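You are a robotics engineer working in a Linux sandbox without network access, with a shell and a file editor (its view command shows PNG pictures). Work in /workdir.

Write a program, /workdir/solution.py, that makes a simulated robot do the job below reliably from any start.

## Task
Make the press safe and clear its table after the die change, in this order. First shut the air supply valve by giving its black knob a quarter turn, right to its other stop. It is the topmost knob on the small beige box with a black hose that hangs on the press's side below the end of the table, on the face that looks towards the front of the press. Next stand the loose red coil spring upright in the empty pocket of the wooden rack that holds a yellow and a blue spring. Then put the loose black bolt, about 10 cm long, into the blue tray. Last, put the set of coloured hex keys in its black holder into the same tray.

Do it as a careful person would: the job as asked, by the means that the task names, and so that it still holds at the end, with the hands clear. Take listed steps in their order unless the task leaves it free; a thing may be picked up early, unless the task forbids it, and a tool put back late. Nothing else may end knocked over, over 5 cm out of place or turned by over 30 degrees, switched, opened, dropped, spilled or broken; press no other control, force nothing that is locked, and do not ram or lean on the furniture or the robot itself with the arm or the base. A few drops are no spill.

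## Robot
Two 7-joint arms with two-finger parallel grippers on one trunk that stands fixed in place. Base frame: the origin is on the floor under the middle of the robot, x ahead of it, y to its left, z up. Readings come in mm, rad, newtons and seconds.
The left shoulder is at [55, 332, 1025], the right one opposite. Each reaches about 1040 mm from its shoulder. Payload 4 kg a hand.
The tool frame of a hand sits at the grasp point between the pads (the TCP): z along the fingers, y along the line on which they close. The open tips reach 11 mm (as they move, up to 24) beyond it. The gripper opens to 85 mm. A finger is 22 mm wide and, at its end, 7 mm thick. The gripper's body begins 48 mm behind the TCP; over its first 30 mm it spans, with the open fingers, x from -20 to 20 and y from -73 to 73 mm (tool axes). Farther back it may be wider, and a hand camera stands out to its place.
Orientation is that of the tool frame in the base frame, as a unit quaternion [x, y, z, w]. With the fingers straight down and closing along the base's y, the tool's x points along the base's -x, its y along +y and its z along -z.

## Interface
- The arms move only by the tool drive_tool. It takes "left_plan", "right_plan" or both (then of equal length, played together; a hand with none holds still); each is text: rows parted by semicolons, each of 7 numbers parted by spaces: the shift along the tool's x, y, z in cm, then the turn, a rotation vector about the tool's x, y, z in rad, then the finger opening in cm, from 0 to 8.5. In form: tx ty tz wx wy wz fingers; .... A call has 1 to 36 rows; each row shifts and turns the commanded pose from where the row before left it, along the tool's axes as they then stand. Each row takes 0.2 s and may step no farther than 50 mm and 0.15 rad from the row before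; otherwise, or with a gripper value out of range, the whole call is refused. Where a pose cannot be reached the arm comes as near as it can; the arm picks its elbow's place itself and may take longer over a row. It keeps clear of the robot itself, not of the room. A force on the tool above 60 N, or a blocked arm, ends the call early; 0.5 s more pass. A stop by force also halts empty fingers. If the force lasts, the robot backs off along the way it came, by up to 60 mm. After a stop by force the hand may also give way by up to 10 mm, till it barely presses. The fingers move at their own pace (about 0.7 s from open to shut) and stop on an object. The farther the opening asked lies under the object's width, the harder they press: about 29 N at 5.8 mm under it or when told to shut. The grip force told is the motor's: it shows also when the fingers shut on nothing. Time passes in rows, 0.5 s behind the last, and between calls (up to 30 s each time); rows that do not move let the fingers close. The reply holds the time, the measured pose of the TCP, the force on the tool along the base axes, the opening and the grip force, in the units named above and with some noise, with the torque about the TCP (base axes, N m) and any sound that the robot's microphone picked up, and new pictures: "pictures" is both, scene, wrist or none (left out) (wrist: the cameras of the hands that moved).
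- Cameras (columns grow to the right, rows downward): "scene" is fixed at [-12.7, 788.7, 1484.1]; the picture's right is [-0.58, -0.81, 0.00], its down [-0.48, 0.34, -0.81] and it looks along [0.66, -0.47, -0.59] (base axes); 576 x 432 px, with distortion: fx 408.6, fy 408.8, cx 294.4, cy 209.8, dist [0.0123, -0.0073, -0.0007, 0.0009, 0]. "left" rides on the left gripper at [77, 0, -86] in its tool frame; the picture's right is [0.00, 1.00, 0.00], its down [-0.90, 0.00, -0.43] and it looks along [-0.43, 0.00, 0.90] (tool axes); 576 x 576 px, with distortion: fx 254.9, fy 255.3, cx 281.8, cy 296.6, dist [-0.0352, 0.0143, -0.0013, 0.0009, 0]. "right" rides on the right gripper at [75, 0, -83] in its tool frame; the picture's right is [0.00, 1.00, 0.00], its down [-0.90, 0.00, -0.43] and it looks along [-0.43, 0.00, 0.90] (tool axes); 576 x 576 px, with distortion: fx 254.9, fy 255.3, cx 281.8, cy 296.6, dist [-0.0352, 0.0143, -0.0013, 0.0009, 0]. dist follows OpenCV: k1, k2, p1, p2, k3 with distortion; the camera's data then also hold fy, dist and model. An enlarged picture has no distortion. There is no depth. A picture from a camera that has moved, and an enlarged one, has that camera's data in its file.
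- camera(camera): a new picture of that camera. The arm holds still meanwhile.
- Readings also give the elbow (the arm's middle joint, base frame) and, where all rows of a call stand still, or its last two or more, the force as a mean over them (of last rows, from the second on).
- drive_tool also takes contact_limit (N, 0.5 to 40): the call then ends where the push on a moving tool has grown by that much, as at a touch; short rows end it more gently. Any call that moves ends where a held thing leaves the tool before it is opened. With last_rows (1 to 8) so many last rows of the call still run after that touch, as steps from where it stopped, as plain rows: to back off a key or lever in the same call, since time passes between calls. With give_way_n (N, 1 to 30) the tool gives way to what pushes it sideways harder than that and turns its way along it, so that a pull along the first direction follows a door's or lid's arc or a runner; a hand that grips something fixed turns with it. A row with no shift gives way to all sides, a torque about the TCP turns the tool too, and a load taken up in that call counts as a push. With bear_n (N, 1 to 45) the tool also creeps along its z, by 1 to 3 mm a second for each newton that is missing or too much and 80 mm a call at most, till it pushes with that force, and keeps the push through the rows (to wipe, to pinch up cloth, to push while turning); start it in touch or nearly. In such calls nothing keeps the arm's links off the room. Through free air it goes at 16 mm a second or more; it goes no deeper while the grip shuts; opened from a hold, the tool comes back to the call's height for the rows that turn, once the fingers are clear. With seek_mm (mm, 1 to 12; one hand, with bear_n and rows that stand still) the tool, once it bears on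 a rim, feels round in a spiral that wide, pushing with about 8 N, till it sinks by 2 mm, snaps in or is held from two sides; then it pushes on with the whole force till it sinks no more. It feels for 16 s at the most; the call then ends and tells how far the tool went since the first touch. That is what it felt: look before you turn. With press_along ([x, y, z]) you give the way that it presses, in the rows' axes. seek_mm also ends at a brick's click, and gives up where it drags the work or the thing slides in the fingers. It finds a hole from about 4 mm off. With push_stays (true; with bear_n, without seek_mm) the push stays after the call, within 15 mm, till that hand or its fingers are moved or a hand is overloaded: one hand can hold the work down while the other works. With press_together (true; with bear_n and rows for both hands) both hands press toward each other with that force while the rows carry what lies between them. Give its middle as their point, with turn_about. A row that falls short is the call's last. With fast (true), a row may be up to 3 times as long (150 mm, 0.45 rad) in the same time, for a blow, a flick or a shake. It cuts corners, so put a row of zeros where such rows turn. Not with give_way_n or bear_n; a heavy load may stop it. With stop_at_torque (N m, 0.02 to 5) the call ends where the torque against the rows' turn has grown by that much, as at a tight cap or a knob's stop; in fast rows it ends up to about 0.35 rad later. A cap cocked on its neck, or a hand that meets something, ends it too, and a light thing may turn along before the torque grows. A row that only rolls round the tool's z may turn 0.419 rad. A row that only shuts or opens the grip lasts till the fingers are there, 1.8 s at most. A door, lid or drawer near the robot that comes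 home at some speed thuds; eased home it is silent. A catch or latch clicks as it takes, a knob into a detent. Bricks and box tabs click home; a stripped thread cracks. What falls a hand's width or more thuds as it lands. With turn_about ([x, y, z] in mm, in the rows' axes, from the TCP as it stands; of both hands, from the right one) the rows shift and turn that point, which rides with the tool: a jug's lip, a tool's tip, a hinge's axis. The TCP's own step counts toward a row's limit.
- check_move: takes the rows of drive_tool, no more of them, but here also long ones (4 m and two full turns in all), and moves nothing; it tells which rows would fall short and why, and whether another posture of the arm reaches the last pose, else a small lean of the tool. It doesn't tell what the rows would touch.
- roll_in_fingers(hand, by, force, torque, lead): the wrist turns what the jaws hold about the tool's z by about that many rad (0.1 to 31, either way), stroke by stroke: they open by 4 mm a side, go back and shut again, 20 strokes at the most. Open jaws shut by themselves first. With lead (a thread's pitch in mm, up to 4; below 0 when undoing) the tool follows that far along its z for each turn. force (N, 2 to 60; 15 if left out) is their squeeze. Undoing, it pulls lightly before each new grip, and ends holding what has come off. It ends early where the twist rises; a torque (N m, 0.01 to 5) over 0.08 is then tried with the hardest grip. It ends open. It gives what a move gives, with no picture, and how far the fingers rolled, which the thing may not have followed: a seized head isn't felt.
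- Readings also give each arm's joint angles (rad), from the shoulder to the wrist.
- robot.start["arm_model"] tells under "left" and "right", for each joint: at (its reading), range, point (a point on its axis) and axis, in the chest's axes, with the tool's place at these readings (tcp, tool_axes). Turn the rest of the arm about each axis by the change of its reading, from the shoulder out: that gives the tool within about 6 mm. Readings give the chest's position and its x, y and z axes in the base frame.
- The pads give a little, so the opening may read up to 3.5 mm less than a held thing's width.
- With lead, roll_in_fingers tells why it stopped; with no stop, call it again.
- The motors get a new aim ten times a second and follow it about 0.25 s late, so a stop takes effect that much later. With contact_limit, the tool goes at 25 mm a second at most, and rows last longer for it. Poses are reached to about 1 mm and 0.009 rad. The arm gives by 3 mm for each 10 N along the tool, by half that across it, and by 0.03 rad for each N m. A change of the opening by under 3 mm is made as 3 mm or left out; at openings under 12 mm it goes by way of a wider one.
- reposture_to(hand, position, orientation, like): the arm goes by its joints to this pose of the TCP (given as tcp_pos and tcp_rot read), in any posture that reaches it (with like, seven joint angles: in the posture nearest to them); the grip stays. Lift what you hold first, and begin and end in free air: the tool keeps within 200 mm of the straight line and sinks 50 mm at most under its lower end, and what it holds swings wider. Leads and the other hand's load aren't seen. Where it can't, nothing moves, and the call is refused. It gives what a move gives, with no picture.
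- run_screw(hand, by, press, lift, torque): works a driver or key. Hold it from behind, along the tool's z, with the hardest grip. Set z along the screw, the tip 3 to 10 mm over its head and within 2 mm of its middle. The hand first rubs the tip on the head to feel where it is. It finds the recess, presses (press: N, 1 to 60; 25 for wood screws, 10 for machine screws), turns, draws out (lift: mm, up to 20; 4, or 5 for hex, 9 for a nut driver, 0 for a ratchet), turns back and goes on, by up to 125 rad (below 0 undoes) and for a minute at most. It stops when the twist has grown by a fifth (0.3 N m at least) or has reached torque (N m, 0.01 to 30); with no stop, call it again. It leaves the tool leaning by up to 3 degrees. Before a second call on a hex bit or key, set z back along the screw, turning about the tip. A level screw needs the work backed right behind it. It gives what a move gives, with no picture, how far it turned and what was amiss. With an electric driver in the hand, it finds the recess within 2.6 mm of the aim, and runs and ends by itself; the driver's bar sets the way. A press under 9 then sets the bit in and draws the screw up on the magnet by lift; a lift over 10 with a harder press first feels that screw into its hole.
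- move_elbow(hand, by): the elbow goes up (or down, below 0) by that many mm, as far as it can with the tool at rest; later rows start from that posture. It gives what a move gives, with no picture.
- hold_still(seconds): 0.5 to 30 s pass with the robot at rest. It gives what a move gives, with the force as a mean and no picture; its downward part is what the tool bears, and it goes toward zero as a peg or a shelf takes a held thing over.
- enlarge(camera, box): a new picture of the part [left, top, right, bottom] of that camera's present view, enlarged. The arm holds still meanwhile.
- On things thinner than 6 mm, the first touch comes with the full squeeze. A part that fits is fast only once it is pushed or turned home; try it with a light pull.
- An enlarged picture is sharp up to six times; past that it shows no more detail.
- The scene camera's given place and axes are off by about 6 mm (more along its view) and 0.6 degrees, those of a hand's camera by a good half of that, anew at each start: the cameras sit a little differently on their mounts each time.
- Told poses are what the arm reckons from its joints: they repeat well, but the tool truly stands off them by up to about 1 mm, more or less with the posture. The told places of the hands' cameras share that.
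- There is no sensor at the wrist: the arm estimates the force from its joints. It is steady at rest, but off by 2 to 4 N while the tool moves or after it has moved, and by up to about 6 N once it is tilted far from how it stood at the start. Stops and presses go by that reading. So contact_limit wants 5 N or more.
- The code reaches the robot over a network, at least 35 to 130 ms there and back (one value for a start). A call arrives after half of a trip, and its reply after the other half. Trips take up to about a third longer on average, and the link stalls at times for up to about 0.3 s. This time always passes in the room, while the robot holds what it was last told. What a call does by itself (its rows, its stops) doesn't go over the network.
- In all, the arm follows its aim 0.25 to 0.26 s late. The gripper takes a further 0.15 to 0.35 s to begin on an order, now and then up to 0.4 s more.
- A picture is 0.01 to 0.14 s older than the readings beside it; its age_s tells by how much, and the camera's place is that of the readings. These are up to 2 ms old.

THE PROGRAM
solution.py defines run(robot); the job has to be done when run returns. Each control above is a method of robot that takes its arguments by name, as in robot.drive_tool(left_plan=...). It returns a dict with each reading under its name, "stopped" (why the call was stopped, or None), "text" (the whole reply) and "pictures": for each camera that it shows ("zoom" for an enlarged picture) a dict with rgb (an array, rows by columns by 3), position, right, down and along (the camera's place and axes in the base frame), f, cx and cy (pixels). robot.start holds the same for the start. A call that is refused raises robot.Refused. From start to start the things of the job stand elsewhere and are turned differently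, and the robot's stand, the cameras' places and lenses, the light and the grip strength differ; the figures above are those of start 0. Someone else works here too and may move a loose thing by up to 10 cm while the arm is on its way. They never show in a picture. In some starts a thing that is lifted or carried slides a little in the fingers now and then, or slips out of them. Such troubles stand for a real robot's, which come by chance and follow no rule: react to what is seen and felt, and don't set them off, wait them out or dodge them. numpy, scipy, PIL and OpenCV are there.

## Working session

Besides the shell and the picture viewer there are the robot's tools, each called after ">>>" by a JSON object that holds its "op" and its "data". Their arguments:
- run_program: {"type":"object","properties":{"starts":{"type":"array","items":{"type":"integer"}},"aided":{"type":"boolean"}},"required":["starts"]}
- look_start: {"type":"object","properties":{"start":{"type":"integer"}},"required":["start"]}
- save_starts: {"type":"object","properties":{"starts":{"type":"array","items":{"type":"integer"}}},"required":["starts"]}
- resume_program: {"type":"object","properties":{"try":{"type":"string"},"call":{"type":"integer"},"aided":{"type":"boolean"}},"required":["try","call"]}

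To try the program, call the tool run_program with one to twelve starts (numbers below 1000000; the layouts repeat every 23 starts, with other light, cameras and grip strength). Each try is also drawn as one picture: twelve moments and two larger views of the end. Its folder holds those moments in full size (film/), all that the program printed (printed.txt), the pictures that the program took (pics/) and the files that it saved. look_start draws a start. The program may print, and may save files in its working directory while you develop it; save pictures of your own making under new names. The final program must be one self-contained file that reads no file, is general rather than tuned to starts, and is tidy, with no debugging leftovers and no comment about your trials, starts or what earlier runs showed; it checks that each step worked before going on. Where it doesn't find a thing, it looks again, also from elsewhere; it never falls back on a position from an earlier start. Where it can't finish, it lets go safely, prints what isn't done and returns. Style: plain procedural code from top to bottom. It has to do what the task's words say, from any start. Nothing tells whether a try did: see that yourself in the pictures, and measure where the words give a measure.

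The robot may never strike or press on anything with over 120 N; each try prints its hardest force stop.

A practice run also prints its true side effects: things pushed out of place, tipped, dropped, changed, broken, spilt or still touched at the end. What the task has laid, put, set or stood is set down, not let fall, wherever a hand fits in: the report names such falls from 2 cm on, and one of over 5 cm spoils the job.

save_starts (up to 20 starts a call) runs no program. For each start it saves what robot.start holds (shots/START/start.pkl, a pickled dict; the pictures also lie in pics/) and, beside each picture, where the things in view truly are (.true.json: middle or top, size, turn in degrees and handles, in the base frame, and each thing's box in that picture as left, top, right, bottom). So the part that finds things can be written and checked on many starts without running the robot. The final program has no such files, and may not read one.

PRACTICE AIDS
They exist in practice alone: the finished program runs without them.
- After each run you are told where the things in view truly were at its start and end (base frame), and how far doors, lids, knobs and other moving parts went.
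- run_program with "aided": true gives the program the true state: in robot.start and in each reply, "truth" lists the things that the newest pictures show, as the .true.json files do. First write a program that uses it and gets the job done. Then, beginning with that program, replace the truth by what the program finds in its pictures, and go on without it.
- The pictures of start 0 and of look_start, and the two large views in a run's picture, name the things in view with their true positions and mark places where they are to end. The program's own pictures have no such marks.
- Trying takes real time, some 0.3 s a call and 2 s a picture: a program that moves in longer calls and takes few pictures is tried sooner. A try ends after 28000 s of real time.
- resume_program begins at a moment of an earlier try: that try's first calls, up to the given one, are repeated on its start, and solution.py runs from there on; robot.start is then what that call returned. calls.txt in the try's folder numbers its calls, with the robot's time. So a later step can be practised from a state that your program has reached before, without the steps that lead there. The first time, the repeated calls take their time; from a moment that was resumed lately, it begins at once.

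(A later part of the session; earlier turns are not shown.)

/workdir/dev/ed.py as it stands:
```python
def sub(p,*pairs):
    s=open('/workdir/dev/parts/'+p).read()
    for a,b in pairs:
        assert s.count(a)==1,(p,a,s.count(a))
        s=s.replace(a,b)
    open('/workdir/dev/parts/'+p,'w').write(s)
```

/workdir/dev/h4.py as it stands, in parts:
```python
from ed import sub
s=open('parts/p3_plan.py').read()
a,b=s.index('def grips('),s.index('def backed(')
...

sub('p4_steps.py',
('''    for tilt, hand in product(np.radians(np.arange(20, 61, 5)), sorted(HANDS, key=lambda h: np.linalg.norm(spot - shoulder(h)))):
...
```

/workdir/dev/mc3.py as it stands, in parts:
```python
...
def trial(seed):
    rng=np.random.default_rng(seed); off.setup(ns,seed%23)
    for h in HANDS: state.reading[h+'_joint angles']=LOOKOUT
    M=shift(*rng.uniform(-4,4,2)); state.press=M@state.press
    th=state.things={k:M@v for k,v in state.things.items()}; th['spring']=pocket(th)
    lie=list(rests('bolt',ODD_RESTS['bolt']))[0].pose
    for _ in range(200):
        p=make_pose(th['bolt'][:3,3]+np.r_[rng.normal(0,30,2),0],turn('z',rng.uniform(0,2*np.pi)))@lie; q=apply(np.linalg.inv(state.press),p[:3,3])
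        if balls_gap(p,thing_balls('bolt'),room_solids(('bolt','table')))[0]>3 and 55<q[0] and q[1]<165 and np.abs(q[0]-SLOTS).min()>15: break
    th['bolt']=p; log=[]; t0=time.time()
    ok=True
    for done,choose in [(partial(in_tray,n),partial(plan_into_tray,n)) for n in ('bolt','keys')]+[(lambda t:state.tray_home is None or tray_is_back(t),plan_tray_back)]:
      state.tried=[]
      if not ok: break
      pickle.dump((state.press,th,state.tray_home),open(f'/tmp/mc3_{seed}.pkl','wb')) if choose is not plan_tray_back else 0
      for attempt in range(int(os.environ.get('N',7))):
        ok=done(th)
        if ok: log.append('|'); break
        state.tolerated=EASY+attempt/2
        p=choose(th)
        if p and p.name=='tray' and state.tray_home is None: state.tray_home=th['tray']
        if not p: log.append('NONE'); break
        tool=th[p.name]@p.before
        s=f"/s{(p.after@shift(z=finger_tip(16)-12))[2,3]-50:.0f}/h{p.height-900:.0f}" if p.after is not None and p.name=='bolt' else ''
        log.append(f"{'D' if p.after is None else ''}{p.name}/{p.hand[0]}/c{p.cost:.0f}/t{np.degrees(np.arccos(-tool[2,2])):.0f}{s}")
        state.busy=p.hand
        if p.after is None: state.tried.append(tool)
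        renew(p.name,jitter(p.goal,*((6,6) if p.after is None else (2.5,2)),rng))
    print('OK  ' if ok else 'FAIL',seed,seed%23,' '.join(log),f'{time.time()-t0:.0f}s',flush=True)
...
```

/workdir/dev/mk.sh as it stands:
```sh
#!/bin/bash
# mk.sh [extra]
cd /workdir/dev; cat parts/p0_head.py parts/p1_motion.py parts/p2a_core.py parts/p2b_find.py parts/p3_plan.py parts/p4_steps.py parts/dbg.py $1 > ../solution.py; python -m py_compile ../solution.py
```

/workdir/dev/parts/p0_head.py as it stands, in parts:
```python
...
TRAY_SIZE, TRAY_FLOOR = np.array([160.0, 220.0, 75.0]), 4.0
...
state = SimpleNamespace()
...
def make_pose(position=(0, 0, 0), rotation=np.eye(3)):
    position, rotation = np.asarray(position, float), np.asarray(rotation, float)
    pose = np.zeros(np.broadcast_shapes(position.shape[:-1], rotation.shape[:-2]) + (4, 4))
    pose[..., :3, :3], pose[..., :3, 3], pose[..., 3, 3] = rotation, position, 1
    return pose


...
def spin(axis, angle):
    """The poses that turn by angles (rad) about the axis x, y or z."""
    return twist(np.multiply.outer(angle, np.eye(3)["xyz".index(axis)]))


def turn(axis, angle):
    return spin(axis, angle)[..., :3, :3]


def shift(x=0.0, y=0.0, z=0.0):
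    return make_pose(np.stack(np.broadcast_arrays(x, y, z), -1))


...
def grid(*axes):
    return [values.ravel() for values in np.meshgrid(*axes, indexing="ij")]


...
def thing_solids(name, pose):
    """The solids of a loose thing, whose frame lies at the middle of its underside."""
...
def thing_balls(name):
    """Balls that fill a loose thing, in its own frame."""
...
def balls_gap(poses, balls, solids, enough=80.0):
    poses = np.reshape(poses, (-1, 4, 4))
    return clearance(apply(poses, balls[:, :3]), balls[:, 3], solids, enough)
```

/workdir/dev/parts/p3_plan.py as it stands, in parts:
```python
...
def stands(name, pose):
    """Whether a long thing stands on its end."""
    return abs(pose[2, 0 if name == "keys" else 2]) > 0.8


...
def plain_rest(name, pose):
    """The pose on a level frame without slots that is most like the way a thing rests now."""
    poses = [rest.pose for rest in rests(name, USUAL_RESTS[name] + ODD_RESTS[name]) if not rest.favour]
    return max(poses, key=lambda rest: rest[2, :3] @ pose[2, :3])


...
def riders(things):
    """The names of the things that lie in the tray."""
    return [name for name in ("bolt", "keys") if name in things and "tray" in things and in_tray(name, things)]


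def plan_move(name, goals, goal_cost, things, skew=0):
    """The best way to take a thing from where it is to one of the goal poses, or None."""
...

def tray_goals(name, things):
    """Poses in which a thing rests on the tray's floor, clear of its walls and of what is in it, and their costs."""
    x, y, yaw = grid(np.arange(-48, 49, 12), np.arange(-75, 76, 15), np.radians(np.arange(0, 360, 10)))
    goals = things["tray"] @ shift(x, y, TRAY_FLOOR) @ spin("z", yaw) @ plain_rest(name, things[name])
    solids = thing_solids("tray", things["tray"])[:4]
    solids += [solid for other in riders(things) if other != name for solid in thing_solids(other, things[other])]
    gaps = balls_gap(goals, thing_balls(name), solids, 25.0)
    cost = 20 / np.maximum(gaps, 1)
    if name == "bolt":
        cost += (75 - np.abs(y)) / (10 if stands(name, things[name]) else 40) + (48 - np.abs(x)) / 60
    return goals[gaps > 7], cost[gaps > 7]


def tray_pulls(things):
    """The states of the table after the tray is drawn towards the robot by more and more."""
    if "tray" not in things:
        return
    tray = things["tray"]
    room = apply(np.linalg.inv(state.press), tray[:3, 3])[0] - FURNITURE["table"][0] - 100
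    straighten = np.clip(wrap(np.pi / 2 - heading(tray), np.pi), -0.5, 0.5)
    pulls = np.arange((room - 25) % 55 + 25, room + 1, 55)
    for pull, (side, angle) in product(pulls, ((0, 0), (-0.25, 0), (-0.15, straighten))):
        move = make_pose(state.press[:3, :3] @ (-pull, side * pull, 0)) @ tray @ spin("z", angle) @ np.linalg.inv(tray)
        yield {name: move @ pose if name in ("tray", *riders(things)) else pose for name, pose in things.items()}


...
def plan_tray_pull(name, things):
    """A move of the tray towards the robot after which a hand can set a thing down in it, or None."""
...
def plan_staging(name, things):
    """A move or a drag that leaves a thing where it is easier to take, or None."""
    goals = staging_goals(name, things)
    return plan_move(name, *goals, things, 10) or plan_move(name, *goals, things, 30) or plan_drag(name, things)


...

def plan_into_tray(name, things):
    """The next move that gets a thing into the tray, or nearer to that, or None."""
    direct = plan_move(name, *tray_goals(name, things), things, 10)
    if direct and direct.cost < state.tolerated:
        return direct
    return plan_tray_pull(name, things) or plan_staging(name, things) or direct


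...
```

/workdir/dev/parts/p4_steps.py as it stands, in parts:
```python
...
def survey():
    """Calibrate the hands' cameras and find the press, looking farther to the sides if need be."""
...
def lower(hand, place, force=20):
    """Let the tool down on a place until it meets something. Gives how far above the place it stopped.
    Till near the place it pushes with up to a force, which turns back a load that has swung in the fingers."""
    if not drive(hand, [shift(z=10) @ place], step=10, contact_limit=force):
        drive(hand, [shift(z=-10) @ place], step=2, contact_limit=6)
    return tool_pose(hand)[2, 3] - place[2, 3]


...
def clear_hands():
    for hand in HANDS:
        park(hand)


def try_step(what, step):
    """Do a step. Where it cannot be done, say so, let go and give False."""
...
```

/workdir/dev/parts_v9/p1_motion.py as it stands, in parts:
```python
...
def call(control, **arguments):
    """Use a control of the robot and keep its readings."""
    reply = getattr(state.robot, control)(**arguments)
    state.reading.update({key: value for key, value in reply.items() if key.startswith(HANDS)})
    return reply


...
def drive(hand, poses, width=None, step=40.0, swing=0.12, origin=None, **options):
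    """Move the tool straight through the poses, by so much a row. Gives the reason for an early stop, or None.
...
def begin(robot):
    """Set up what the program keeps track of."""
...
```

```bash
cd /workdir/dev; python - <<'EOF'
from ed import sub
s=open('parts/p3_plan.py').read()
a=s.index('def tray_goals'); b=s.index('def tray_pulls')
sub('p3_plan.py',(s[a:b],'''def tray_goals(name, things):
    """Poses in which a thing rests in the tray, clear of its walls and of what is in it, and their costs.
    The bolt goes to an end, to leave room; where it lies in the way all the same, the keys may rest on its shank."""
    x, y, yaw = grid(np.arange(-48, 49, 12), np.arange(-75, 76, 15), np.radians(np.arange(0, 360, 10)))
    goals = things["tray"] @ shift(x, y, TRAY_FLOOR) @ spin("z", yaw) @ plain_rest(name, things[name])
    solids, cost = thing_solids("tray", things["tray"])[:4], 0
    if name == "bolt":
        cost = (75 - np.abs(y)) / (10 if stands(name, things[name]) else 25) + (48 - np.abs(x)) / 60
    elif "bolt" in riders(things):
        solids += thing_solids("bolt", things["bolt"])
        on_top = (balls_gap(goals, thing_balls(name), solids[4:]) < -6) & (not stands("bolt", things["bolt"]))
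        goals, cost = shift(z=36 * on_top) @ goals, 1.5 * on_top
    gaps = balls_gap(goals, thing_balls(name), solids, 25.0)
    return goals[gaps > 7], (cost + 20 / np.maximum(gaps, 1))[gaps > 7]


'''),
('''def plan_into_tray(name, things):
''','''def plan_room(things):
    """A move to an end of the tray for a bolt that stands in the middle of it, or None."""
    if "bolt" not in riders(things) or not stands("bolt", things["bolt"]):
        return None
    goals, cost = tray_goals("bolt", things)
    now, then = (np.abs((np.linalg.inv(things["tray"]) @ poses)[..., 1, 3]) for poses in (things["bolt"], goals))
    return plan_move("bolt", goals[then > 55], cost[then > 55], things) if now < 38 else None


def plan_into_tray(name, things):
'''),
('''    return plan_tray_pull(name, things) or plan_staging(name, things) or direct
''','''    return plan_tray_pull(name, things) or plan_room(things) or plan_staging(name, things) or direct
'''))
sub('p4_steps.py',('''        drive(hand, [shift(z=-10) @ place], step=2, contact_limit=6)''','''        drive(hand, [shift(z=-40) @ place], step=2, contact_limit=6)'''))
s=open('mc3.py').read()
s=s.replace("    th['bolt']=p; log=[]","""    mode=os.environ.get('MODE','')
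    if mode:
        for _ in range(500):
            p=th['tray']@shift(rng.uniform(-50,50),rng.uniform(-80,80)*(1 if mode=='lie' else .65),TRAY_FLOOR)@spin('z',rng.uniform(0,6.3))@(lie if mode=='lie' else np.eye(4))
            if balls_gap(p,thing_balls('bolt'),thing_solids('tray',th['tray'])[:4])[0]>0: break
    th['bolt']=p; log=[]""")
s=s.replace("""        log.append(f"{'D' if""","""        if p.name=='keys' and p.goal[2,3]>920: s='/TOP'
        log.append(f"{'D' if""")
open('mc3.py','w').write(s)
EOF
(N=8 timeout 560 python mc3.py 1,47,2,3,5,6,7,8,9,10 > m_a.txt & N=8 timeout 560 python mc3.py 4,50,11,12,13,14,15,16,17,18 > m_b.txt; wait); cat m_a.txt m_b.txt
```

```text
OK   1 1 tray/l/c4/t50 bolt/l/c7/t40/s-9/h164 | Dkeys/r/c5/t48 keys/l/c6/t50/TOP | tray/l/c5/t55 | 38s
OK   47 1 tray/l/c4/t50 bolt/r/c7/t30/s-9/h165 | Dkeys/r/c5/t48 keys/r/c7/t35/TOP | tray/l/c5/t55 | 41s
OK   2 2 bolt/r/c4/t15/s-8/h91 tray/r/c4/t50 bolt/r/c8/t35/s-9/h165 | Dkeys/r/c9/t56 keys/r/c7/t60 keys/r/c5/t35 | tray/r/c4/t55 | 44s
OK   3 3 bolt/r/c4/t0/s-8/h89 tray/r/c3/t40 bolt/r/c8/t15/s-0/h175 | keys/r/c4/t45 keys/r/c5/t20 | tray/l/c4/t50 | 81s
OK   5 5 bolt/l/c4/t0/s-8/h89 tray/l/c3/t15 bolt/l/c8/t10/s-0/h174 | Dkeys/l/c5/t44 keys/l/c6/t50/TOP | tray/l/c3/t40 | 95s
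OK   6 6 bolt/r/c6/t40/s7/h121 bolt/r/c5/t10/s-0/h100 tray/r/c4/t60 bolt/r/c8/t15/s-0/h175 | Dkeys/r/c5/t52 keys/r/c5/t35/TOP | tray/r/c5/t60 | 153s
OK   4 4 bolt/r/c5/t16/s-0/h100 bolt/r/c5/t10/s-0/h100 bolt/r/c5/t10/s-0/h110 tray/r/c3/t40 bolt/r/c9/t20/s7/h175 | keys/r/c5/t40/TOP | tray/r/c4/t50 | 106s
OK   50 4 bolt/l/c5/t50/s-1/h98 tray/l/c4/t50 tray/l/c3/t25 bolt/r/c7/t30/s-9/h165 | keys/r/c4/t40 keys/r/c7/t30/TOP | tray/r/c5/t45 | 51s
OK   11 11 bolt/r/c6/t31/s-1/h141 bolt/r/c6/t10/s-0/h100 bolt/r/c5/t10/s-0/h100 tray/r/c4/t45 bolt/r/c9/t25/s7/h175 | keys/r/c5/t40 keys/r/c5/t30/TOP | tray/l/c4/t55 | 86s
OK   12 12 bolt/l/c7/t25/s-9/h165 | keys/l/c7/t30/TOP | | 4s
OK   13 13 bolt/r/c5/t31/s-1/h91 bolt/r/c4/t10/s-0/h100 tray/r/c5/t60 bolt/r/c8/t15/s-0/h175 | keys/r/c5/t50/TOP | tray/l/c6/t60 | 128s
OK   14 14 bolt/r/c4/t15/s-8/h91 tray/r/c5/t60 bolt/r/c7/t35/s-1/h175 | keys/r/c9/t60 keys/r/c5/t35 | tray/r/c5/t60 | 87s
OK   15 15 bolt/r/c4/t20/s-8/h91 tray/r/c4/t45 bolt/r/c8/t35/s-9/h165 | keys/r/c6/t45 keys/r/c6/t40/TOP | tray/r/c4/t50 | 28s
OK   16 16 bolt/r/c5/t16/s-8/h90 tray/r/c4/t60 bolt/r/c7/t35/s-1/h175 | keys/r/c7/t60 keys/r/c7/t35/TOP | tray/r/c6/t50 | 63s
```

```bash
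cd /workdir/dev; cat > exp8.py <<'EOF'

def run(robot):
    begin(robot); survey()
    t=[t for t in call('camera',camera='right')['truth']+call('camera',camera='scene')['truth'] if t['name']=='short slot bolt'][0]
    state.fallen['bolt']=np.array(t['centre'],float)
    state.tray_home=make_pose((914,38,900),turn('z',np.radians(109)))
    try_step('bolt',partial(put_in_tray,'bolt')); try_step('keys',partial(put_in_tray,'keys')); try_step('back',put_tray_back); clear_hands()
EOF
./mk.sh exp8.py; (MODE=up N=8 nohup python mc3.py 100 146 > m_a.txt 2>&1 &)
```

```text
(no output)
```

>>> {"op": "resume_program", "data": {"try": "069_start2028", "call": 178, "aided": true}}

```text
start 2028: the program ran to its end; ended at 776 s after 158 calls; force stops 0; side effects: none; picture: runs/077_start2028/film.png
truly, at the start (base frame, mm): air supply valve middle [626.0, -37.0, 533.0], turned to 45.0 degrees (shut -45.0, open 45.0); die spring middle [721.0, -188.0, 945.0], turned 91.0 degrees; free spring pocket top [765.0, -360.0, 911.0], turned 90.0 degrees; short slot bolt middle [717.0, -56.0, 950.0], turned 50.0 degrees; parts tray middle [914.0, 38.0, 937.0], turned 109.0 degrees; hex key set middle [848.0, -220.0, 914.0], turned 142.0 degrees
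truly, at the end (base frame, mm): air supply valve middle [626.0, -37.0, 533.0], turned to -45.0 degrees (shut -45.0, open 45.0); die spring middle [763.0, -359.0, 957.0], turned 77.0 degrees; free spring pocket top [765.0, -360.0, 911.0], turned 90.0 degrees; short slot bolt middle [882.0, 43.0, 920.0], turned -121.0 degrees; parts tray middle [913.0, 38.0, 937.0], turned 109.0 degrees; hex key set middle [946.0, 53.0, 928.0], turned -167.0 degrees
truly, parts that move: air supply valve turns from -45 (shut) to 45 (open) degrees: 45 at the start, -45 to 45 on the way, -45 at the end
move-bolt/r/c4/t10 move-bolt/r/c4/t10 move-bolt/r/c4/t10 SLIP move-bolt/r/c5/t18 move-bolt/r/c9/t25 move-keys/r/c5/t40 move-tray/r/c4/t50
```

```bash
cd /workdir/dev; grep -v "locate \(rack\|spring\)" ../runs/077_start2028/debug.txt | cut -c1-170 | sed -n 12,190p; cat m_a.txt
```

```text
  [14] picture survey
     press (array([626.48, -47.61]), np.float64(0.17)) [0.61, 0.25, 0.51, 0.63] [(array([-0.82,  1.27, -7.49]), array([0.35, 0.06, 0.02])), (array([-0.23, -2.83,  3.68]),
  [15] picture 
  [16] picture 
  [20] picture stock
     locate tray [0.55] ([754.0, 39.0, 938.0], 108, 'up 1.0') err -4.2 -3.2 0.0 yaw -0.5  1.1s
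     locate keys [0.62, 0.23, 0.22] ([850.0, -219.0, 914.0], 141, 'up 1.0') err -1.2 -1.7 0.0 yaw -0.9  11.6s
     locate bolt [0.4, 0.6, 0.23, 0.24] ([743.0, -167.0, 916.0], -139, 'up -0.2') err 2.2 0.1 -0.5 yaw 0.0 tilt 99  5.2s
PLAN move-bolt/r/c4/t10 from [ 706.2  -199.65  923.32] to [ 694.1  -155.18  923.32]
  [21] 449.0 drive r [ 687.5 -177.3 1179.3] w44.4 g0.0 F[0.2, 0.4, 1.3]  
  [23] 452.0 drive r [ 732.5 -175.5 1060.4] w44.4 g0.0 F[0.3, -0.5, 1.3]  
  [24] picture bolt back 130 bolt [ 741. -167.  937.] -139
     locate bolt [0.34, 0.62] ([742.0, -167.0, 916.0], -139, 'up -0.2') err 0.6 0.3 -0.5 yaw 0.0 tilt 99 moved 2 2.6s
  [25] 456.1 drive r [ 737.7 -171.1  980.1] w44.4 g0.1 F[-0.2, 1.1, 1.2]  
  [26] picture bolt back 50 bolt [ 741. -167.  937.] -139
     locate bolt [0.42, 0.69] ([742.0, -167.0, 916.0], -139, 'up -0.2') err 1.1 0.2 -0.5 yaw 0.0 tilt 99 moved 1 2.6s
  [27] 461.4 drive r [ 739.6 -168.   930.5] w44.4 g0.0 F[0.2, 1.1, 1.3]  
  [28] 462.9 drive r [ 739.5 -168.1  930.6] w16.0 g41.0 F[-0.8, -0.5, 0.2]  
  [29] 464.4 drive r [ 740.1 -167.8  999.4] w16.0 g40.9 F[1.1, 0.8, -2.3]  
  [30] 465.8 drive r [ 739.5 -143.9 1001.2] w16.0 g41.0 F[0.0, 0.7, -2.4]  
  [31] 466.7 drive r [ 740.  -141.9 1001.5] w16.0 g40.9 F[-1.4, -1.3, -2.5]  
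  [32] 469.7 drive r [ 739.1 -143.   940. ] w16.0 g40.6 F[0.4, 0.8, -2.4]  
  [33] 471.6 drive r [ 739.7 -142.9  934.2] w16.0 g40.8 F[-0.1, -0.5, -0.7] stopped in row 7 (right hand): the force on the tool changed by as much as was asked; the  
  [34] 472.8 drive r [ 739.8 -142.9  934.4] w32.0 g0.0 F[0.5, -0.8, 0.9]  
  [35] 474.2 drive r [ 731.5 -145.2 1023. ] w32.0 g0.0 F[0.3, 0.3, -0.4]  
  [36] 475.7 drive r [ 731.5 -145.3 1023.8] w85.2 g0.0 F[0.0, 0.2, 0.8]  
  [37] picture bolt left bolt [ 743. -143.  937.] -165
     locate bolt [0.42, 0.68] ([743.0, -142.0, 916.0], -163, 'up -0.2') err -0.4 0.9 -0.5 yaw 0.0 tilt 99 moved 2 2.6s
  [39] picture stock
     locate tray [0.56] ([754.0, 39.0, 938.0], 108, 'up 1.0') err -4.0 -2.9 0.0 yaw -0.5 moved 0 0.5s
     locate keys [0.62] ([850.0, -219.0, 914.0], 141, 'up 1.0') err -0.7 -1.7 0.0 yaw -0.6 moved 1 0.4s
     locate bolt [0.47, 0.69] ([745.0, -141.0, 916.0], -165, 'up -0.2') err 1.6 1.8 -0.5 yaw 0.0 tilt 99 moved 3 3.3s
PLAN move-bolt/r/c4/t10 from [ 695.28 -156.19  923.32] to [ 699.15 -192.08  923.32]
  [40] 492.9 drive r [ 687.5 -177.9 1178.8] w44.4 g0.0 F[0.3, 0.2, 1.0]  
  [42] 495.7 drive r [ 729.4 -146.  1060.8] w44.4 g0.2 F[-0.3, 0.2, 0.8]  
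  [43] picture bolt back 130 bolt [ 743. -143.  937.] -165
     locate bolt [0.37, 0.68] ([743.0, -142.0, 916.0], -164, 'up -0.2') err -0.2 1.3 -0.5 yaw 0.0 tilt 99 moved 1 2.5s
  [44] 499.8 drive r [ 736.8 -143.5  980.3] w44.4 g0.0 F[0.2, 0.9, 1.4]  
  [45] picture bolt back 50 bolt [ 743. -143.  937.] -165
     locate bolt [0.39, 0.69] ([744.0, -143.0, 916.0], -166, 'up -0.2') err 0.6 -0.1 -0.5 yaw 0.0 tilt 99 moved 3 2.4s
  [46] 504.8 drive r [ 741.3 -143.5  929.8] w44.4 g0.0 F[0.5, 0.3, 0.6]  
  [47] 506.3 drive r [ 740.9 -143.3  930. ] w16.0 g40.8 F[-0.9, -0.5, 2.3]  
  [48] 507.8 drive r [ 741.6 -144.2  999.2] w16.0 g40.6 F[0.2, 0.0, -3.2]  
  [49] 509.1 drive r [ 740.9 -168.  1001.5] w16.0 g41.2 F[0.1, 0.5, -2.3]  
  [50] 509.9 drive r [ 739.2 -168.5 1000.8] w16.0 g40.9 F[-0.2, 0.8, -3.3]  
  [51] 512.9 drive r [ 739.9 -168.1  940.8] w16.0 g41.1 F[-0.2, 1.2, -3.6]  
  [52] 515.2 drive r [ 740.1 -167.4  930. ] w16.0 g40.9 F[-0.8, 1.3, -0.3] stopped in row 9 (right hand): the force on the tool changed by as much as was asked; the  
  [53] 516.6 drive r [ 739.1 -167.9  930.2] w32.0 g0.1 F[0.8, 0.6, 0.6]  
  [54] 517.9 drive r [ 732.2 -172.2 1019.5] w32.0 g0.1 F[-0.6, 0.5, 0.0]  
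  [55] 519.5 drive r [ 732.3 -172.3 1019.7] w85.2 g0.0 F[-0.9, -0.1, 0.0]  
  [56] picture bolt left bolt [ 741. -167.  937.] -150
     locate bolt [0.31, 0.57] ([743.0, -169.0, 916.0], -151, 'up -0.2') err 2.4 -1.7 -0.5 yaw 0.0 tilt 99 moved 3 2.8s
  [58] picture stock
     locate tray [0.56] ([754.0, 39.0, 938.0], 108, 'up 1.0') err -4.0 -2.9 0.0 yaw -0.4 moved 0 0.5s
     locate keys [0.62] ([850.0, -219.0, 914.0], 142, 'up 1.0') err -0.7 -1.8 0.0 yaw -0.2 moved 1 0.4s
     locate bolt [0.43, 0.66] ([744.0, -165.0, 916.0], -150, 'up -0.2') err 2.9 1.6 -0.5 yaw 0.0 tilt 99 moved 4 3.4s
PLAN move-bolt/r/c4/t10 from [ 700.36 -192.91  923.32] to [ 694.1  -155.18  923.32]
  [59] 540.0 drive r [ 687.6 -177.5 1179.1] w44.4 g0.1 F[0.0, 0.7, 2.3]  
  [61] 542.8 drive r [ 731.8 -175.  1060.1] w44.4 g0.2 F[0.2, 0.2, 0.2]  
  [62] picture bolt back 130 bolt [ 741. -167.  937.] -150
     locate bolt [0.32, 0.61] ([742.0, -166.0, 916.0], -148, 'up -0.2') err 0.5 0.9 -0.5 yaw 0.0 tilt 99 moved 5 3.3s
  [63] 547.6 drive r [ 735.5 -170.   980.9] w44.4 g0.0 F[0.4, 0.1, 0.7]  
  [64] picture bolt back 50 bolt [ 741. -167.  937.] -150
     locate bolt [0.32, 0.63] ([743.0, -168.0, 916.0], -153, 'up -0.2') err 1.7 -1.2 -0.5 yaw 0.0 tilt 99 moved 6 2.7s
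  [65] 553.1 drive r [ 741.2 -168.8  929.9] w44.4 g0.1 F[0.0, 0.3, 0.8]  
  [66] 554.6 drive r [ 741.2 -168.9  930.2] w16.0 g40.8 F[0.3, 0.6, 0.9]  
  [67] 556.2 drive r [ 740.9 -168.9 1001.4] w0.0 g31.9 F[-0.8, -0.5, 1.1] stopped in row 4 (right hand): the held thing left the tool; the commanded pose is now the 
  [68] 559.1 drive r [ 732.  -172.  1090.2] w0.0 g32.7 F[0.5, -0.9, 1.3]  
  [69] 561.0 drive r [ 731.8 -172.  1090.2] w85.2 g0.0 F[0.5, -0.9, 1.3]  
  [70] picture bolt left bolt [ 763. -141.  937.] -137
     locate bolt [0.35, 0.3, 0.63, 0.33, 0.29] ([763.0, -142.0, 916.0], -137, 'up -0.2') err -0.1 -0.6 -0.5 yaw 0.0 tilt 99 moved 39 5.7s
  [72] picture stock
     locate tray [0.55] ([754.0, 39.0, 938.0], 107, 'up 1.0') err -4.3 -3.0 0.0 yaw -0.6 moved 1 0.5s
     locate keys [0.62] ([850.0, -219.0, 914.0], 141, 'up 1.0') err -0.8 -1.7 0.0 yaw -0.7 moved 0 0.4s
     locate bolt [0.4, 0.6] ([765.0, -140.0, 916.0], -136, 'up -0.2') err 2.3 0.6 -0.5 yaw 0.0 tilt 99 moved 3 3.3s
PLAN move-bolt/r/c5/t18 from [ 727.02 -175.5   923.32] to [ 699.15 -192.08  923.32]
  [73] 583.8 drive r [ 688.  -177.4 1179.2] w44.0 g0.0 F[-0.3, 0.0, 0.3]  
  [75] 586.6 drive r [ 738.  -134.6 1060.2] w44.0 g0.1 F[1.4, -0.9, -0.8]  
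  [76] picture bolt back 130 bolt [ 763. -141.  937.] -137
     locate bolt [0.35, 0.66] ([764.0, -141.0, 916.0], -137, 'up -0.2') err 1.3 -0.3 -0.5 yaw 0.0 tilt 99 moved 2 3.1s
  [77] 591.2 drive r [ 752.3 -139.5  980.4] w44.0 g0.0 F[-1.2, 1.1, 1.8]  
  [78] picture bolt back 50 bolt [ 763. -141.  937.] -137
     locate bolt [0.32, 0.67] ([763.0, -141.0, 916.0], -138, 'up -0.2') err 0.5 0.1 -0.5 yaw 0.0 tilt 99 moved 2 3.0s
  [79] 596.9 drive r [ 759.2 -138.8  930.6] w44.0 g0.1 F[-0.5, 0.2, 1.4]  
  [80] 598.2 drive r [ 759.1 -138.6  931.3] w15.6 g40.9 F[1.1, -0.3, 2.7]  
  [81] 599.6 drive r [ 758.9 -138.4  999.9] w15.6 g40.6 F[0.2, 0.3, -2.1]  
  [82] 600.7 drive r [ 737.9 -164.8 1002.3] w15.6 g40.6 F[0.4, -1.3, -3.9]  
  [83] 601.5 drive r [ 738.3 -164.8 1001.9] w15.6 g40.5 F[0.1, -0.3, -3.0]  
  [84] 604.5 drive r [ 738.3 -164.8  941.3] w15.6 g41.1 F[1.0, -0.3, -2.0]  
  [85] 607.0 drive r [ 738.  -164.7  931.2] w15.6 g40.3 F[-0.2, 0.0, -0.1] stopped in row 9 (right hand): the force on the tool changed by as much as was asked; the  
  [86] 608.5 drive r [ 738.1 -164.8  931.3] w32.0 g0.1 F[-0.3, 0.1, 0.8]  
  [87] 609.9 drive r [ 724.8 -158.1 1019.4] w32.0 g0.1 F[-0.1, -1.5, 0.7]  
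  [88] 611.4 drive r [ 725.  -158.3 1019.9] w84.8 g0.0 F[-0.3, -1.1, 0.6]  
  [89] picture bolt left bolt [ 741. -168.  937.] -153
     locate bolt [0.29, 0.68] ([742.0, -167.0, 916.0], -154, 'up -0.2') err 1.5 0.7 -0.5 yaw 0.0 tilt 99 moved 3 2.7s
  [91] picture stock
     locate tray [0.56] ([754.0, 39.0, 938.0], 108, 'up 1.0') err -4.1 -2.5 0.0 yaw -0.5 moved 1 0.5s
     locate keys [0.62] ([850.0, -219.0, 914.0], 141, 'up 1.0') err -1.0 -1.6 0.0 yaw -0.5 moved 0 0.4s
     locate bolt [0.38, 0.68] ([744.0, -168.0, 916.0], -151, 'up -0.2') err 2.7 0.4 -0.5 yaw 0.0 tilt 99 moved 3 3.1s
PLAN move-bolt/r/c9/t25 from [ 698.21 -189.17  923.32] to [695.58  -0.26 927.32]
  [92] 628.1 drive r [ 687.5 -176.9 1178.9] w44.9 g0.1 F[-0.5, -0.2, 1.0]  
  [94] 630.6 drive r [ 719.1 -179.  1058.1] w44.9 g0.0 F[-0.2, 0.3, 1.1]  
  [95] picture bolt back 130 bolt [ 741. -168.  937.] -153
     locate bolt [0.34, 0.64] ([742.0, -168.0, 916.0], -151, 'up -0.2') err 1.2 0.4 -0.5 yaw 0.0 tilt 99 moved 2 2.7s
  [96] 634.8 drive r [ 734.8 -171.3  979.8] w44.9 g0.0 F[0.1, 0.0, 0.2]  
  [97] picture bolt back 50 bolt [ 741. -168.  937.] -153
     locate bolt [0.33, 0.64] ([744.0, -170.0, 916.0], -154, 'up -0.2') err 2.5 -1.9 -0.5 yaw 0.0 tilt 99 moved 5 2.6s
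  [98] 640.1 drive r [ 745.6 -169.4  930.6] w44.9 g0.0 F[-0.9, 0.4, 1.4]  
  [99] 641.7 drive r [ 745.7 -169.   931.9] w16.0 g40.6 F[-0.6, 1.5, 1.6]  
  [100] 643.8 drive r [ 745.8 -170.1 1074.8] w16.0 g41.1 F[-0.4, -0.6, -3.6]  
  [101] 646.1 drive r [ 723.9   44.2 1077.2] w16.0 g40.7 F[-1.0, 0.0, -2.0]  
  [102] picture bolt over bolt [ 722.   42. 1084.] -132
     locate tray [0.54] ([752.0, 43.0, 938.0], 107, 'up 1.0') err 0.5 -1.7 0.0 yaw -1.0 moved 6 0.6s
  [103] 647.5 drive r [ 720.8   47.3 1076.7] w16.0 g40.5 F[0.6, 0.3, -2.0]  
  [104] 653.5 drive r [720.6  49.  944.5] w16.0 g40.4 F[-0.2, -0.3, -1.2]  
  [105] 655.4 drive r [720.5  49.5 939.3] w16.0 g40.3 F[0.7, 1.0, -0.3] stopped in row 7 (right hand): the force on the tool changed by as much as was asked; the  
  [106] 656.7 drive r [720.1  49.2 940.2] w32.5 g0.1 F[-0.3, -0.6, 2.7]  
  [107] 658.1 drive r [ 709.5   31.9 1027.2] w32.5 g0.0 F[-0.2, 0.7, 1.6]  
  [108] 659.4 drive r [ 709.7   32.1 1027.6] w85.2 g0.0 F[-0.3, 1.3, 2.7]  
  [109] picture bolt left bolt [720.  48. 941.] -123
     locate bolt [0.45, 0.61] ([719.0, 46.0, 920.0], -123, 'up -0.2') err -1.1 -1.9 -0.5 yaw 0.0 tilt 99 moved 1 2.6s
  [111] picture stock
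     locate tray [0.56] ([754.0, 39.0, 938.0], 108, 'up 1.0') err -4.1 -3.0 0.0 yaw -0.3 moved 6 0.5s
     locate keys [0.62] ([850.0, -219.0, 914.0], 141, 'up 1.0') err -1.2 -1.7 0.0 yaw -0.5 moved 0 0.4s
     locate bolt [0.41, 0.52] ([718.0, 48.0, 920.0], -125, 'up -0.2') err -1.5 0.5 -0.5 yaw 0.0 tilt 99 moved 4 3.2s
PLAN move-keys/r/c5/t40 from [ 849.95 -219.38  900.  ] to [780.2   51.75 940.  ]
  [112] 674.9 drive r [ 687.4 -177.7 1179.5] w64.4 g0.0 F[-0.1, 0.8, 1.5]  
  [114] 679.8 drive r [ 809.5 -186.9 1051.4] w64.4 g0.1 F[0.7, 0.0, -0.2]  
  [115] picture keys back 130 keys [ 848. -220.  914.] 142
     locate keys [0.68] ([849.0, -220.0, 914.0], 142, 'up 1.0') err -0.3 -0.7 0.0 yaw -0.1 moved 2 0.4s
  [116] 681.7 drive r [ 830.6 -205.1  976.8] w64.4 g0.1 F[-0.3, -0.3, 1.8]  
  [117] picture keys back 50 keys [ 848. -220.  914.] 142
     locate keys [0.7] ([848.0, -220.0, 914.0], 141, 'up 1.0') err 0.0 -0.2 0.0 yaw -0.6 moved 1 0.4s
  [118] 684.8 drive r [ 842.2 -214.6  929.1] w64.4 g0.0 F[0.5, 0.9, 1.8]  
  [119] 686.4 drive r [ 841.8 -214.4  928.6] w36.0 g40.9 F[-1.0, 1.5, 3.4]  
  [120] 688.1 drive r [ 841.8 -215.1 1038.7] w36.0 g40.8 F[0.1, 0.0, -1.4]  
  [121] 690.8 drive r [ 772.8   50.9 1037.6] w36.0 g40.5 F[-0.5, 1.3, -1.2]  
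  [122] picture keys over keys [ 781.   52. 1022.] -173
     locate tray [0.38, 0.39] ([752.0, 42.0, 938.0], 107, 'up 1.0') err -0.2 -1.7 0.0 yaw -0.8 moved 1 1.8s
  [123] 693.7 drive r [ 773.1   50.9 1037.1] w36.0 g40.9 F[-0.2, 0.2, -0.1]  
  [124] 696.6 drive r [773.1  50.  979.5] w36.0 g40.8 F[-0.5, 0.7, 0.3]  
  [125] 700.8 drive r [774.   50.1 953.9] w36.0 g40.6 F[0.0, 0.5, 1.1] stopped in row 18 (right hand): the force on the tool changed by as much as was asked; the 
  [126] 702.0 drive r [774.   50.1 954. ] w52.4 g0.0 F[-0.6, 0.9, 1.6]  
  [127] 703.3 drive r [ 743.1   46.6 1038.9] w52.4 g0.1 F[0.4, 0.0, 0.6]  
  [128] 704.7 drive r [ 743.1   46.6 1038.3] w85.2 g0.0 F[-0.1, 0.2, 0.5]  
  [129] picture keys left keys [784.  56. 918.] -169
     locate keys [0.55] ([789.0, 57.0, 954.0], -168, 'up 1.0') err 4.7 1.0 26.0 yaw 0.0 BAD tilt 12 moved 13 0.4s
  [131] picture stock
     locate tray [0.55] ([754.0, 39.0, 938.0], 108, 'up 1.0') err -4.3 -2.5 0.0 yaw -0.4 moved 5 0.5s
     locate keys [0.26, 0.62, 0.23, 0.22] ([788.0, 64.0, 918.0], -178, 'up 1.0') err 4.5 8.0 -10.0 yaw 0.0 BAD tilt 12 moved 39 15.0s
     locate bolt [0.39, 0.39, 0.39, 0.27, 0.27] ([718.0, 49.0, 919.0], -125, 'up -0.2') err -1.5 0.7 -0.5 yaw 0.0 tilt 99 moved 5 5.4s
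PLAN move-tray/r/c4/t50 from [751.73  42.33 900.  ] to [914.  38. 900.]
  [132] 734.6 drive r [ 687.7 -177.3 1179.5] w30.8 g0.2 F[0.5, 0.1, 0.2]  
  [135] 739.8 drive r [ 712.4  -51.9 1095.8] w30.8 g0.1 F[-1.4, 2.0, 1.5]  
  [136] picture tray back 130 tray [750.  42. 938.] 108
     locate tray [0.59] ([752.0, 41.0, 938.0], 107, 'up 1.0') err -1.3 -2.1 0.0 yaw -0.5 moved 2 0.5s
  [137] 741.7 drive r [ 746.5  -41.5 1021.4] w30.8 g0.0 F[-0.8, -0.1, 1.7]  
  [138] picture tray back 50 tray [750.  42. 938.] 108
     locate tray [0.49, 0.49] ([752.0, 42.0, 938.0], 108, 'up 1.0') err -1.1 -2.1 0.0 yaw -0.4 moved 0 1.9s
  [139] 746.3 drive r [767.2 -36.4 977.7] w30.8 g0.1 F[-0.2, 0.5, 2.5]  
  [140] 747.6 drive r [766.8 -36.1 977.5] w2.7 g35.8 F[-2.0, 2.7, 2.9]  
  [141] 748.6 drive r [762.  -36.8 983.2] w2.7 g36.3 F[-0.9, 1.1, -1.3]  
  [142] 750.6 drive r [779.8 -36.3 985.4] w3.2 g35.8 F[-1.1, -0.9, -2.6]  
  [143] 751.9 drive r [797.  -35.8 985.3] w3.2 g35.7 F[-2.7, 1.6, -2.8]  
  [144] 753.2 drive r [815.5 -36.5 985. ] w2.7 g36.6 F[-2.8, 1.1, -1.3]  
  [145] 754.6 drive r [834.4 -37.2 986.1] w2.7 g36.7 F[-1.2, 0.9, -0.8]  
  [146] 756.6 drive r [852.7 -38.4 985.9] w2.7 g36.5 F[-1.0, 2.1, -1.6]  
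  [147] 757.9 drive r [871.2 -38.6 985. ] w2.7 g36.4 F[-2.0, 2.0, -1.0]  
  [148] 759.9 drive r [888.3 -38.  985.6] w2.7 g35.7 F[-0.6, 0.2, -1.6]  
  [149] 762.0 drive r [907.5 -38.3 986. ] w2.7 g36.5 F[-1.9, 1.4, -3.0]  
  [150] 763.2 drive r [924.8 -38.8 985.9] w2.7 g36.2 F[-2.5, 1.6, -3.1]  
  [151] 764.3 drive r [930.1 -38.9 978. ] w2.7 g36.5 F[-1.5, 2.0, -2.2]  
  [152] 766.2 drive r [930.2 -39.2 977.5] w18.9 g0.0 F[-1.1, 1.5, 1.6]  
  [153] 768.4 drive r [ 893.6  -51.2 1059.9] w18.9 g0.1 F[-1.3, 1.1, 1.7]  
  [154] 770.1 drive r [ 893.6  -51.2 1060.2] w85.2 g0.1 F[-1.3, 1.1, 1.7]  
  [155] picture tray left tray [913.  38. 938.] 109
     locate tray [0.59] ([915.0, 37.0, 938.0], 109, 'up 1.0') err -1.9 -1.7 0.0 yaw 0.3 moved 2 0.6s
OK   100 8 | bolt/l/c7/t60/s30/h180 Dkeys/r/c6/t60 keys/r/c7/t50 tray/r/c5/t60 keys/r/c7/t35 | tray/r/c6/t60 | 72s
OK   101 9 | bolt/r/c6/t55/s30/h181 tray/r/c3/t45 keys/r/c5/t35 | tray/r/c5/t50 | 38s
OK   102 10 | keys/l/c6/t30 | | 3s
OK   103 11 | bolt/r/c8/t65/s30/h189 keys/r/c5/t40 tray/r/c4/t45 keys/r/c5/t35 | tray/l/c5/t55 | 34s
OK   104 12 | keys/l/c6/t35 | | 3s
```

View /workdir/runs/077_start2028/film.png

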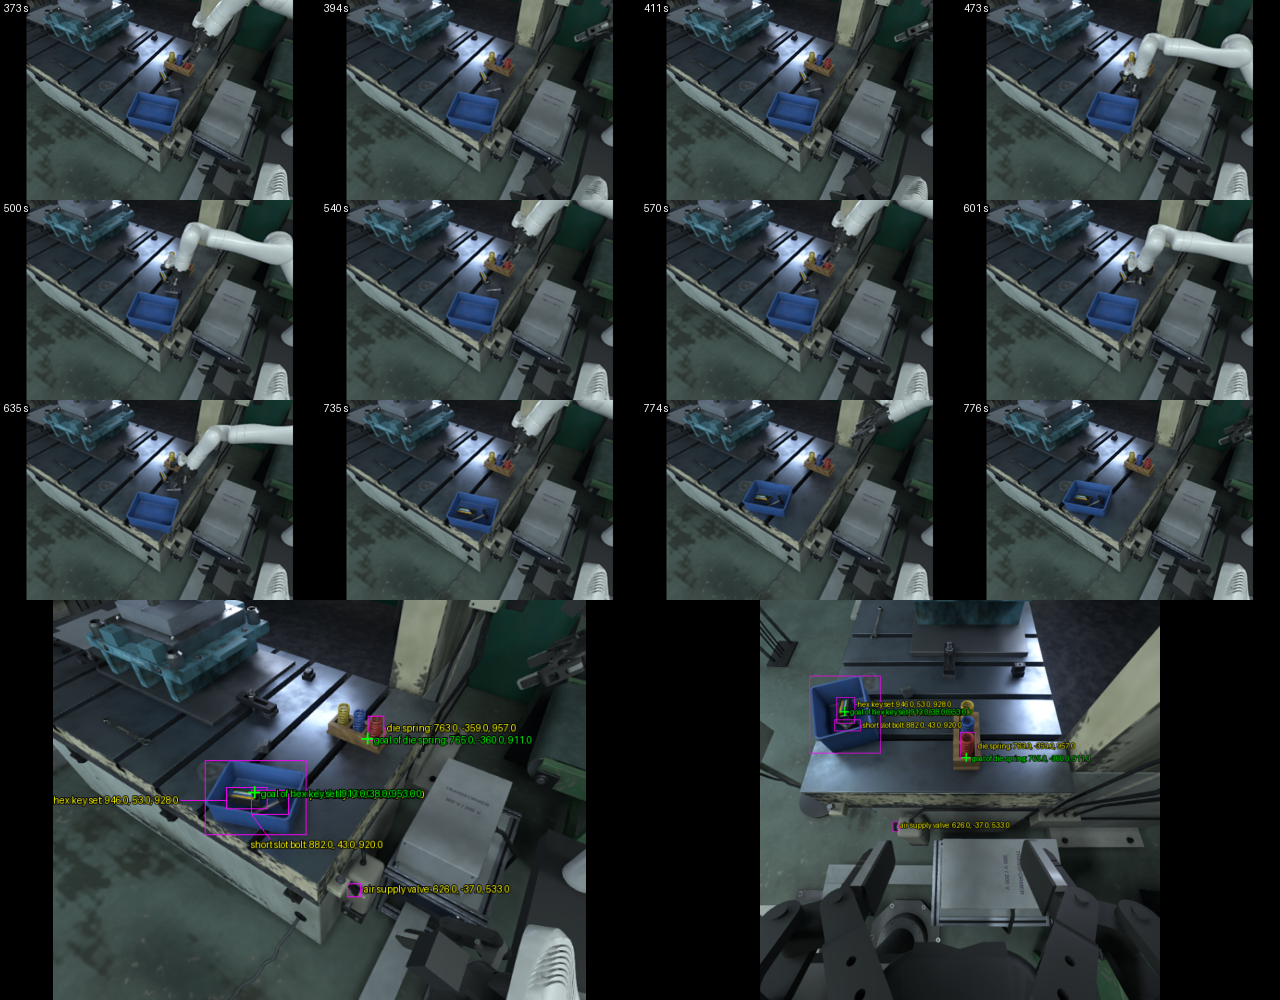

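```bash
cd /workdir/dev; python - <<'EOF'
from ed import sub
sub('p3_plan.py',('''        cost = (75 - np.abs(y)) / (10 if stands(name, things[name]) else 25) + (48 - np.abs(x)) / 60
''','''        cost = (75 - np.abs(y)) / 10 + (48 - np.abs(x)) / 60 if stands(name, things[name]) else 1 - np.abs(y) / 25
'''))
EOF
(N=8 nohup python mc3.py 0 46 > m_b.txt 2>&1 &); sleep 575; cat m_a.txt m_b.txt
```

```text
OK   100 8 | bolt/l/c7/t60/s30/h180 Dkeys/r/c6/t60 keys/r/c7/t50 tray/r/c5/t60 keys/r/c7/t35 | tray/r/c6/t60 | 72s
OK   101 9 | bolt/r/c6/t55/s30/h181 tray/r/c3/t45 keys/r/c5/t35 | tray/r/c5/t50 | 38s
OK   102 10 | keys/l/c6/t30 | | 3s
OK   103 11 | bolt/r/c8/t65/s30/h189 keys/r/c5/t40 tray/r/c4/t45 keys/r/c5/t35 | tray/l/c5/t55 | 34s
OK   104 12 | keys/l/c6/t35 | | 3s
FAIL 105 13 | keys/r/c4/t50 keys/r/c4/t15 keys/r/c4/t15 keys/r/c4/t15 keys/r/c4/t15 keys/r/c4/t20 keys/r/c4/t15 keys/r/c4/t20 372s
OK   106 14 | bolt/r/c6/t60/s30/h180 keys/r/c9/t60 tray/r/c5/t55 keys/r/c5/t35 | tray/r/c6/t55 | 25s
OK   107 15 | keys/r/c6/t45 tray/r/c4/t45 keys/r/c5/t35 | tray/r/c4/t50 | 12s
FAIL 108 16 | keys/r/c8/t65 keys/r/c4/t15 keys/r/c4/t15 keys/r/c4/t15 keys/r/c4/t15 keys/r/c4/t15 keys/r/c4/t15 keys/r/c4/t15 137s
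OK   109 17 | bolt/l/c5/t45/s30/h183 tray/l/c3/t30 keys/r/c6/t30 | tray/r/c5/t50 | 19s
OK   110 18 | keys/l/c7/t35 | | 2s
OK   111 19 | tray/l/c4/t15 keys/l/c7/t35 | tray/l/c4/t30 | 24s
OK   112 20 | bolt/r/c6/t60/s30/h180 keys/r/c5/t50 tray/r/c4/t55 keys/r/c6/t40 | tray/r/c5/t60 | 46s
OK   113 21 | tray/l/c3/t15 keys/l/c6/t10 | tray/l/c3/t40 | 10s
OK   114 22 | bolt/r/c5/t50/s30/h182 Dkeys/r/c5/t40 keys/r/c5/t50 tray/r/c4/t40 keys/r/c5/t35 | tray/r/c4/t45 | 39s
OK   115 0 | bolt/l/c5/t30/s30/h185 keys/l/c8/t55 keys/l/c5/t15 | | 22s
OK   116 1 | bolt/l/c6/t55/s30/h181 keys/l/c9/t65 tray/l/c4/t50 tray/l/c3/t15 keys/r/c6/t30 | tray/l/c5/t55 | 39s
OK   117 2 | bolt/l/c6/t50/s30/h182 Dkeys/r/c8/t60 keys/r/c6/t50 tray/r/c4/t55 keys/r/c5/t35 | tray/r/c4/t60 | 33s
OK   118 3 | keys/r/c4/t50 tray/r/c4/t45 keys/r/c5/t35 | tray/r/c4/t50 | 32s
OK   119 4 | tray/r/c4/t50 keys/r/c7/t35 | tray/r/c4/t50 | 19s
OK   120 5 | bolt/l/c5/t30/s30/h185 Dkeys/l/c5/t44 keys/l/c6/t50 keys/l/c6/t40 | | 34s
OK   121 6 | Dkeys/r/c5/t56 keys/r/c5/t50 tray/r/c4/t60 keys/r/c7/t20 | tray/r/c5/t60 | 32s
OK   0 0 bolt/l/c4/t10/s-8/h164 | keys/l/c8/t55 keys/l/c5/t30 | | 25s
OK   1 1 tray/l/c4/t50 bolt/l/c4/t40/s-9/h164 | Dkeys/r/c5/t48 keys/l/c6/t50/TOP | tray/l/c5/t55 | 41s
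OK   2 2 tray/r/c5/t60 bolt/r/c5/t35/s-9/h165 | Dkeys/r/c8/t56 keys/r/c6/t50 keys/r/c8/t35/TOP | tray/r/c4/t60 | 38s
OK   3 3 tray/l/c4/t35 bolt/r/c6/t20/s7/h175 | keys/r/c4/t45 keys/r/c5/t15 | tray/r/c4/t50 | 34s
OK   4 4 bolt/r/c5/t16/s-0/h100 tray/r/c3/t50 bolt/r/c6/t25/s7/h175 | keys/r/c5/t40/TOP | tray/r/c4/t50 | 37s
OK   5 5 tray/l/c3/t15 bolt/l/c6/t15/s-0/h175 | Dkeys/l/c5/t44 keys/l/c5/t45/TOP | tray/l/c3/t40 | 22s
OK   6 6 bolt/r/c6/t40/s7/h121 tray/r/c4/t60 bolt/r/c6/t25/s7/h175 | Dkeys/r/c5/t56 keys/r/c6/t40/TOP | tray/r/c5/t60 | 62s
OK   7 7 bolt/l/c5/t25/s-9/h165 | keys/l/c7/t35/TOP | | 6s
OK   8 8 tray/l/c4/t60 bolt/l/c6/t40/s-9/h164 | Dkeys/r/c6/t60 keys/r/c5/t50 keys/r/c5/t40/TOP | tray/r/c6/t60 | 37s
OK   9 9 tray/l/c3/t50 tray/l/c3/t40 bolt/r/c4/t25/s-9/h165 | keys/r/c7/t30/TOP | tray/r/c6/t45 | 28s
OK   10 10 bolt/l/c5/t25/s-9/h165 | keys/l/c6/t35/TOP | | 6s
FAIL 11 11 bolt/r/c6/t31/s-1/h141 tray/r/c3/t45 bolt/r/c6/t10/s-0/h120 bolt/r/c6/t15/s-0/h121 bolt/r/c6/t10/s-0/h120 bolt/r/c6/t15/s-0/h121 bolt/r/c6/t18/s-1/h101 bolt/r/c6/t15/s-0/h121 46s
OK   12 12 bolt/l/c5/t25/s-9/h165 | keys/l/c7/t30/TOP | | 4s
OK   13 13 bolt/r/c5/t31/s-1/h91 tray/l/c5/t60 bolt/r/c7/t25/s7/h175 | keys/r/c6/t50/TOP | tray/l/c6/t60 | 46s
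OK   14 14 tray/r/c5/t60 bolt/r/c5/t35/s-1/h175 | keys/r/c9/t60 keys/r/c5/t35 | tray/r/c5/t60 | 27s
OK   15 15 bolt/r/c4/t20/s-8/h91 tray/r/c4/t45 bolt/r/c5/t35/s-9/h165 | keys/r/c6/t45 keys/r/c6/t40/TOP | tray/r/c4/t50 | 24s
OK   16 16 bolt/r/c5/t16/s-8/h90 tray/r/c4/t60 bolt/r/c4/t35/s-1/h175 | keys/r/c7/t60 keys/r/c7/t35/TOP | tray/r/c6/t50 | 43s
```

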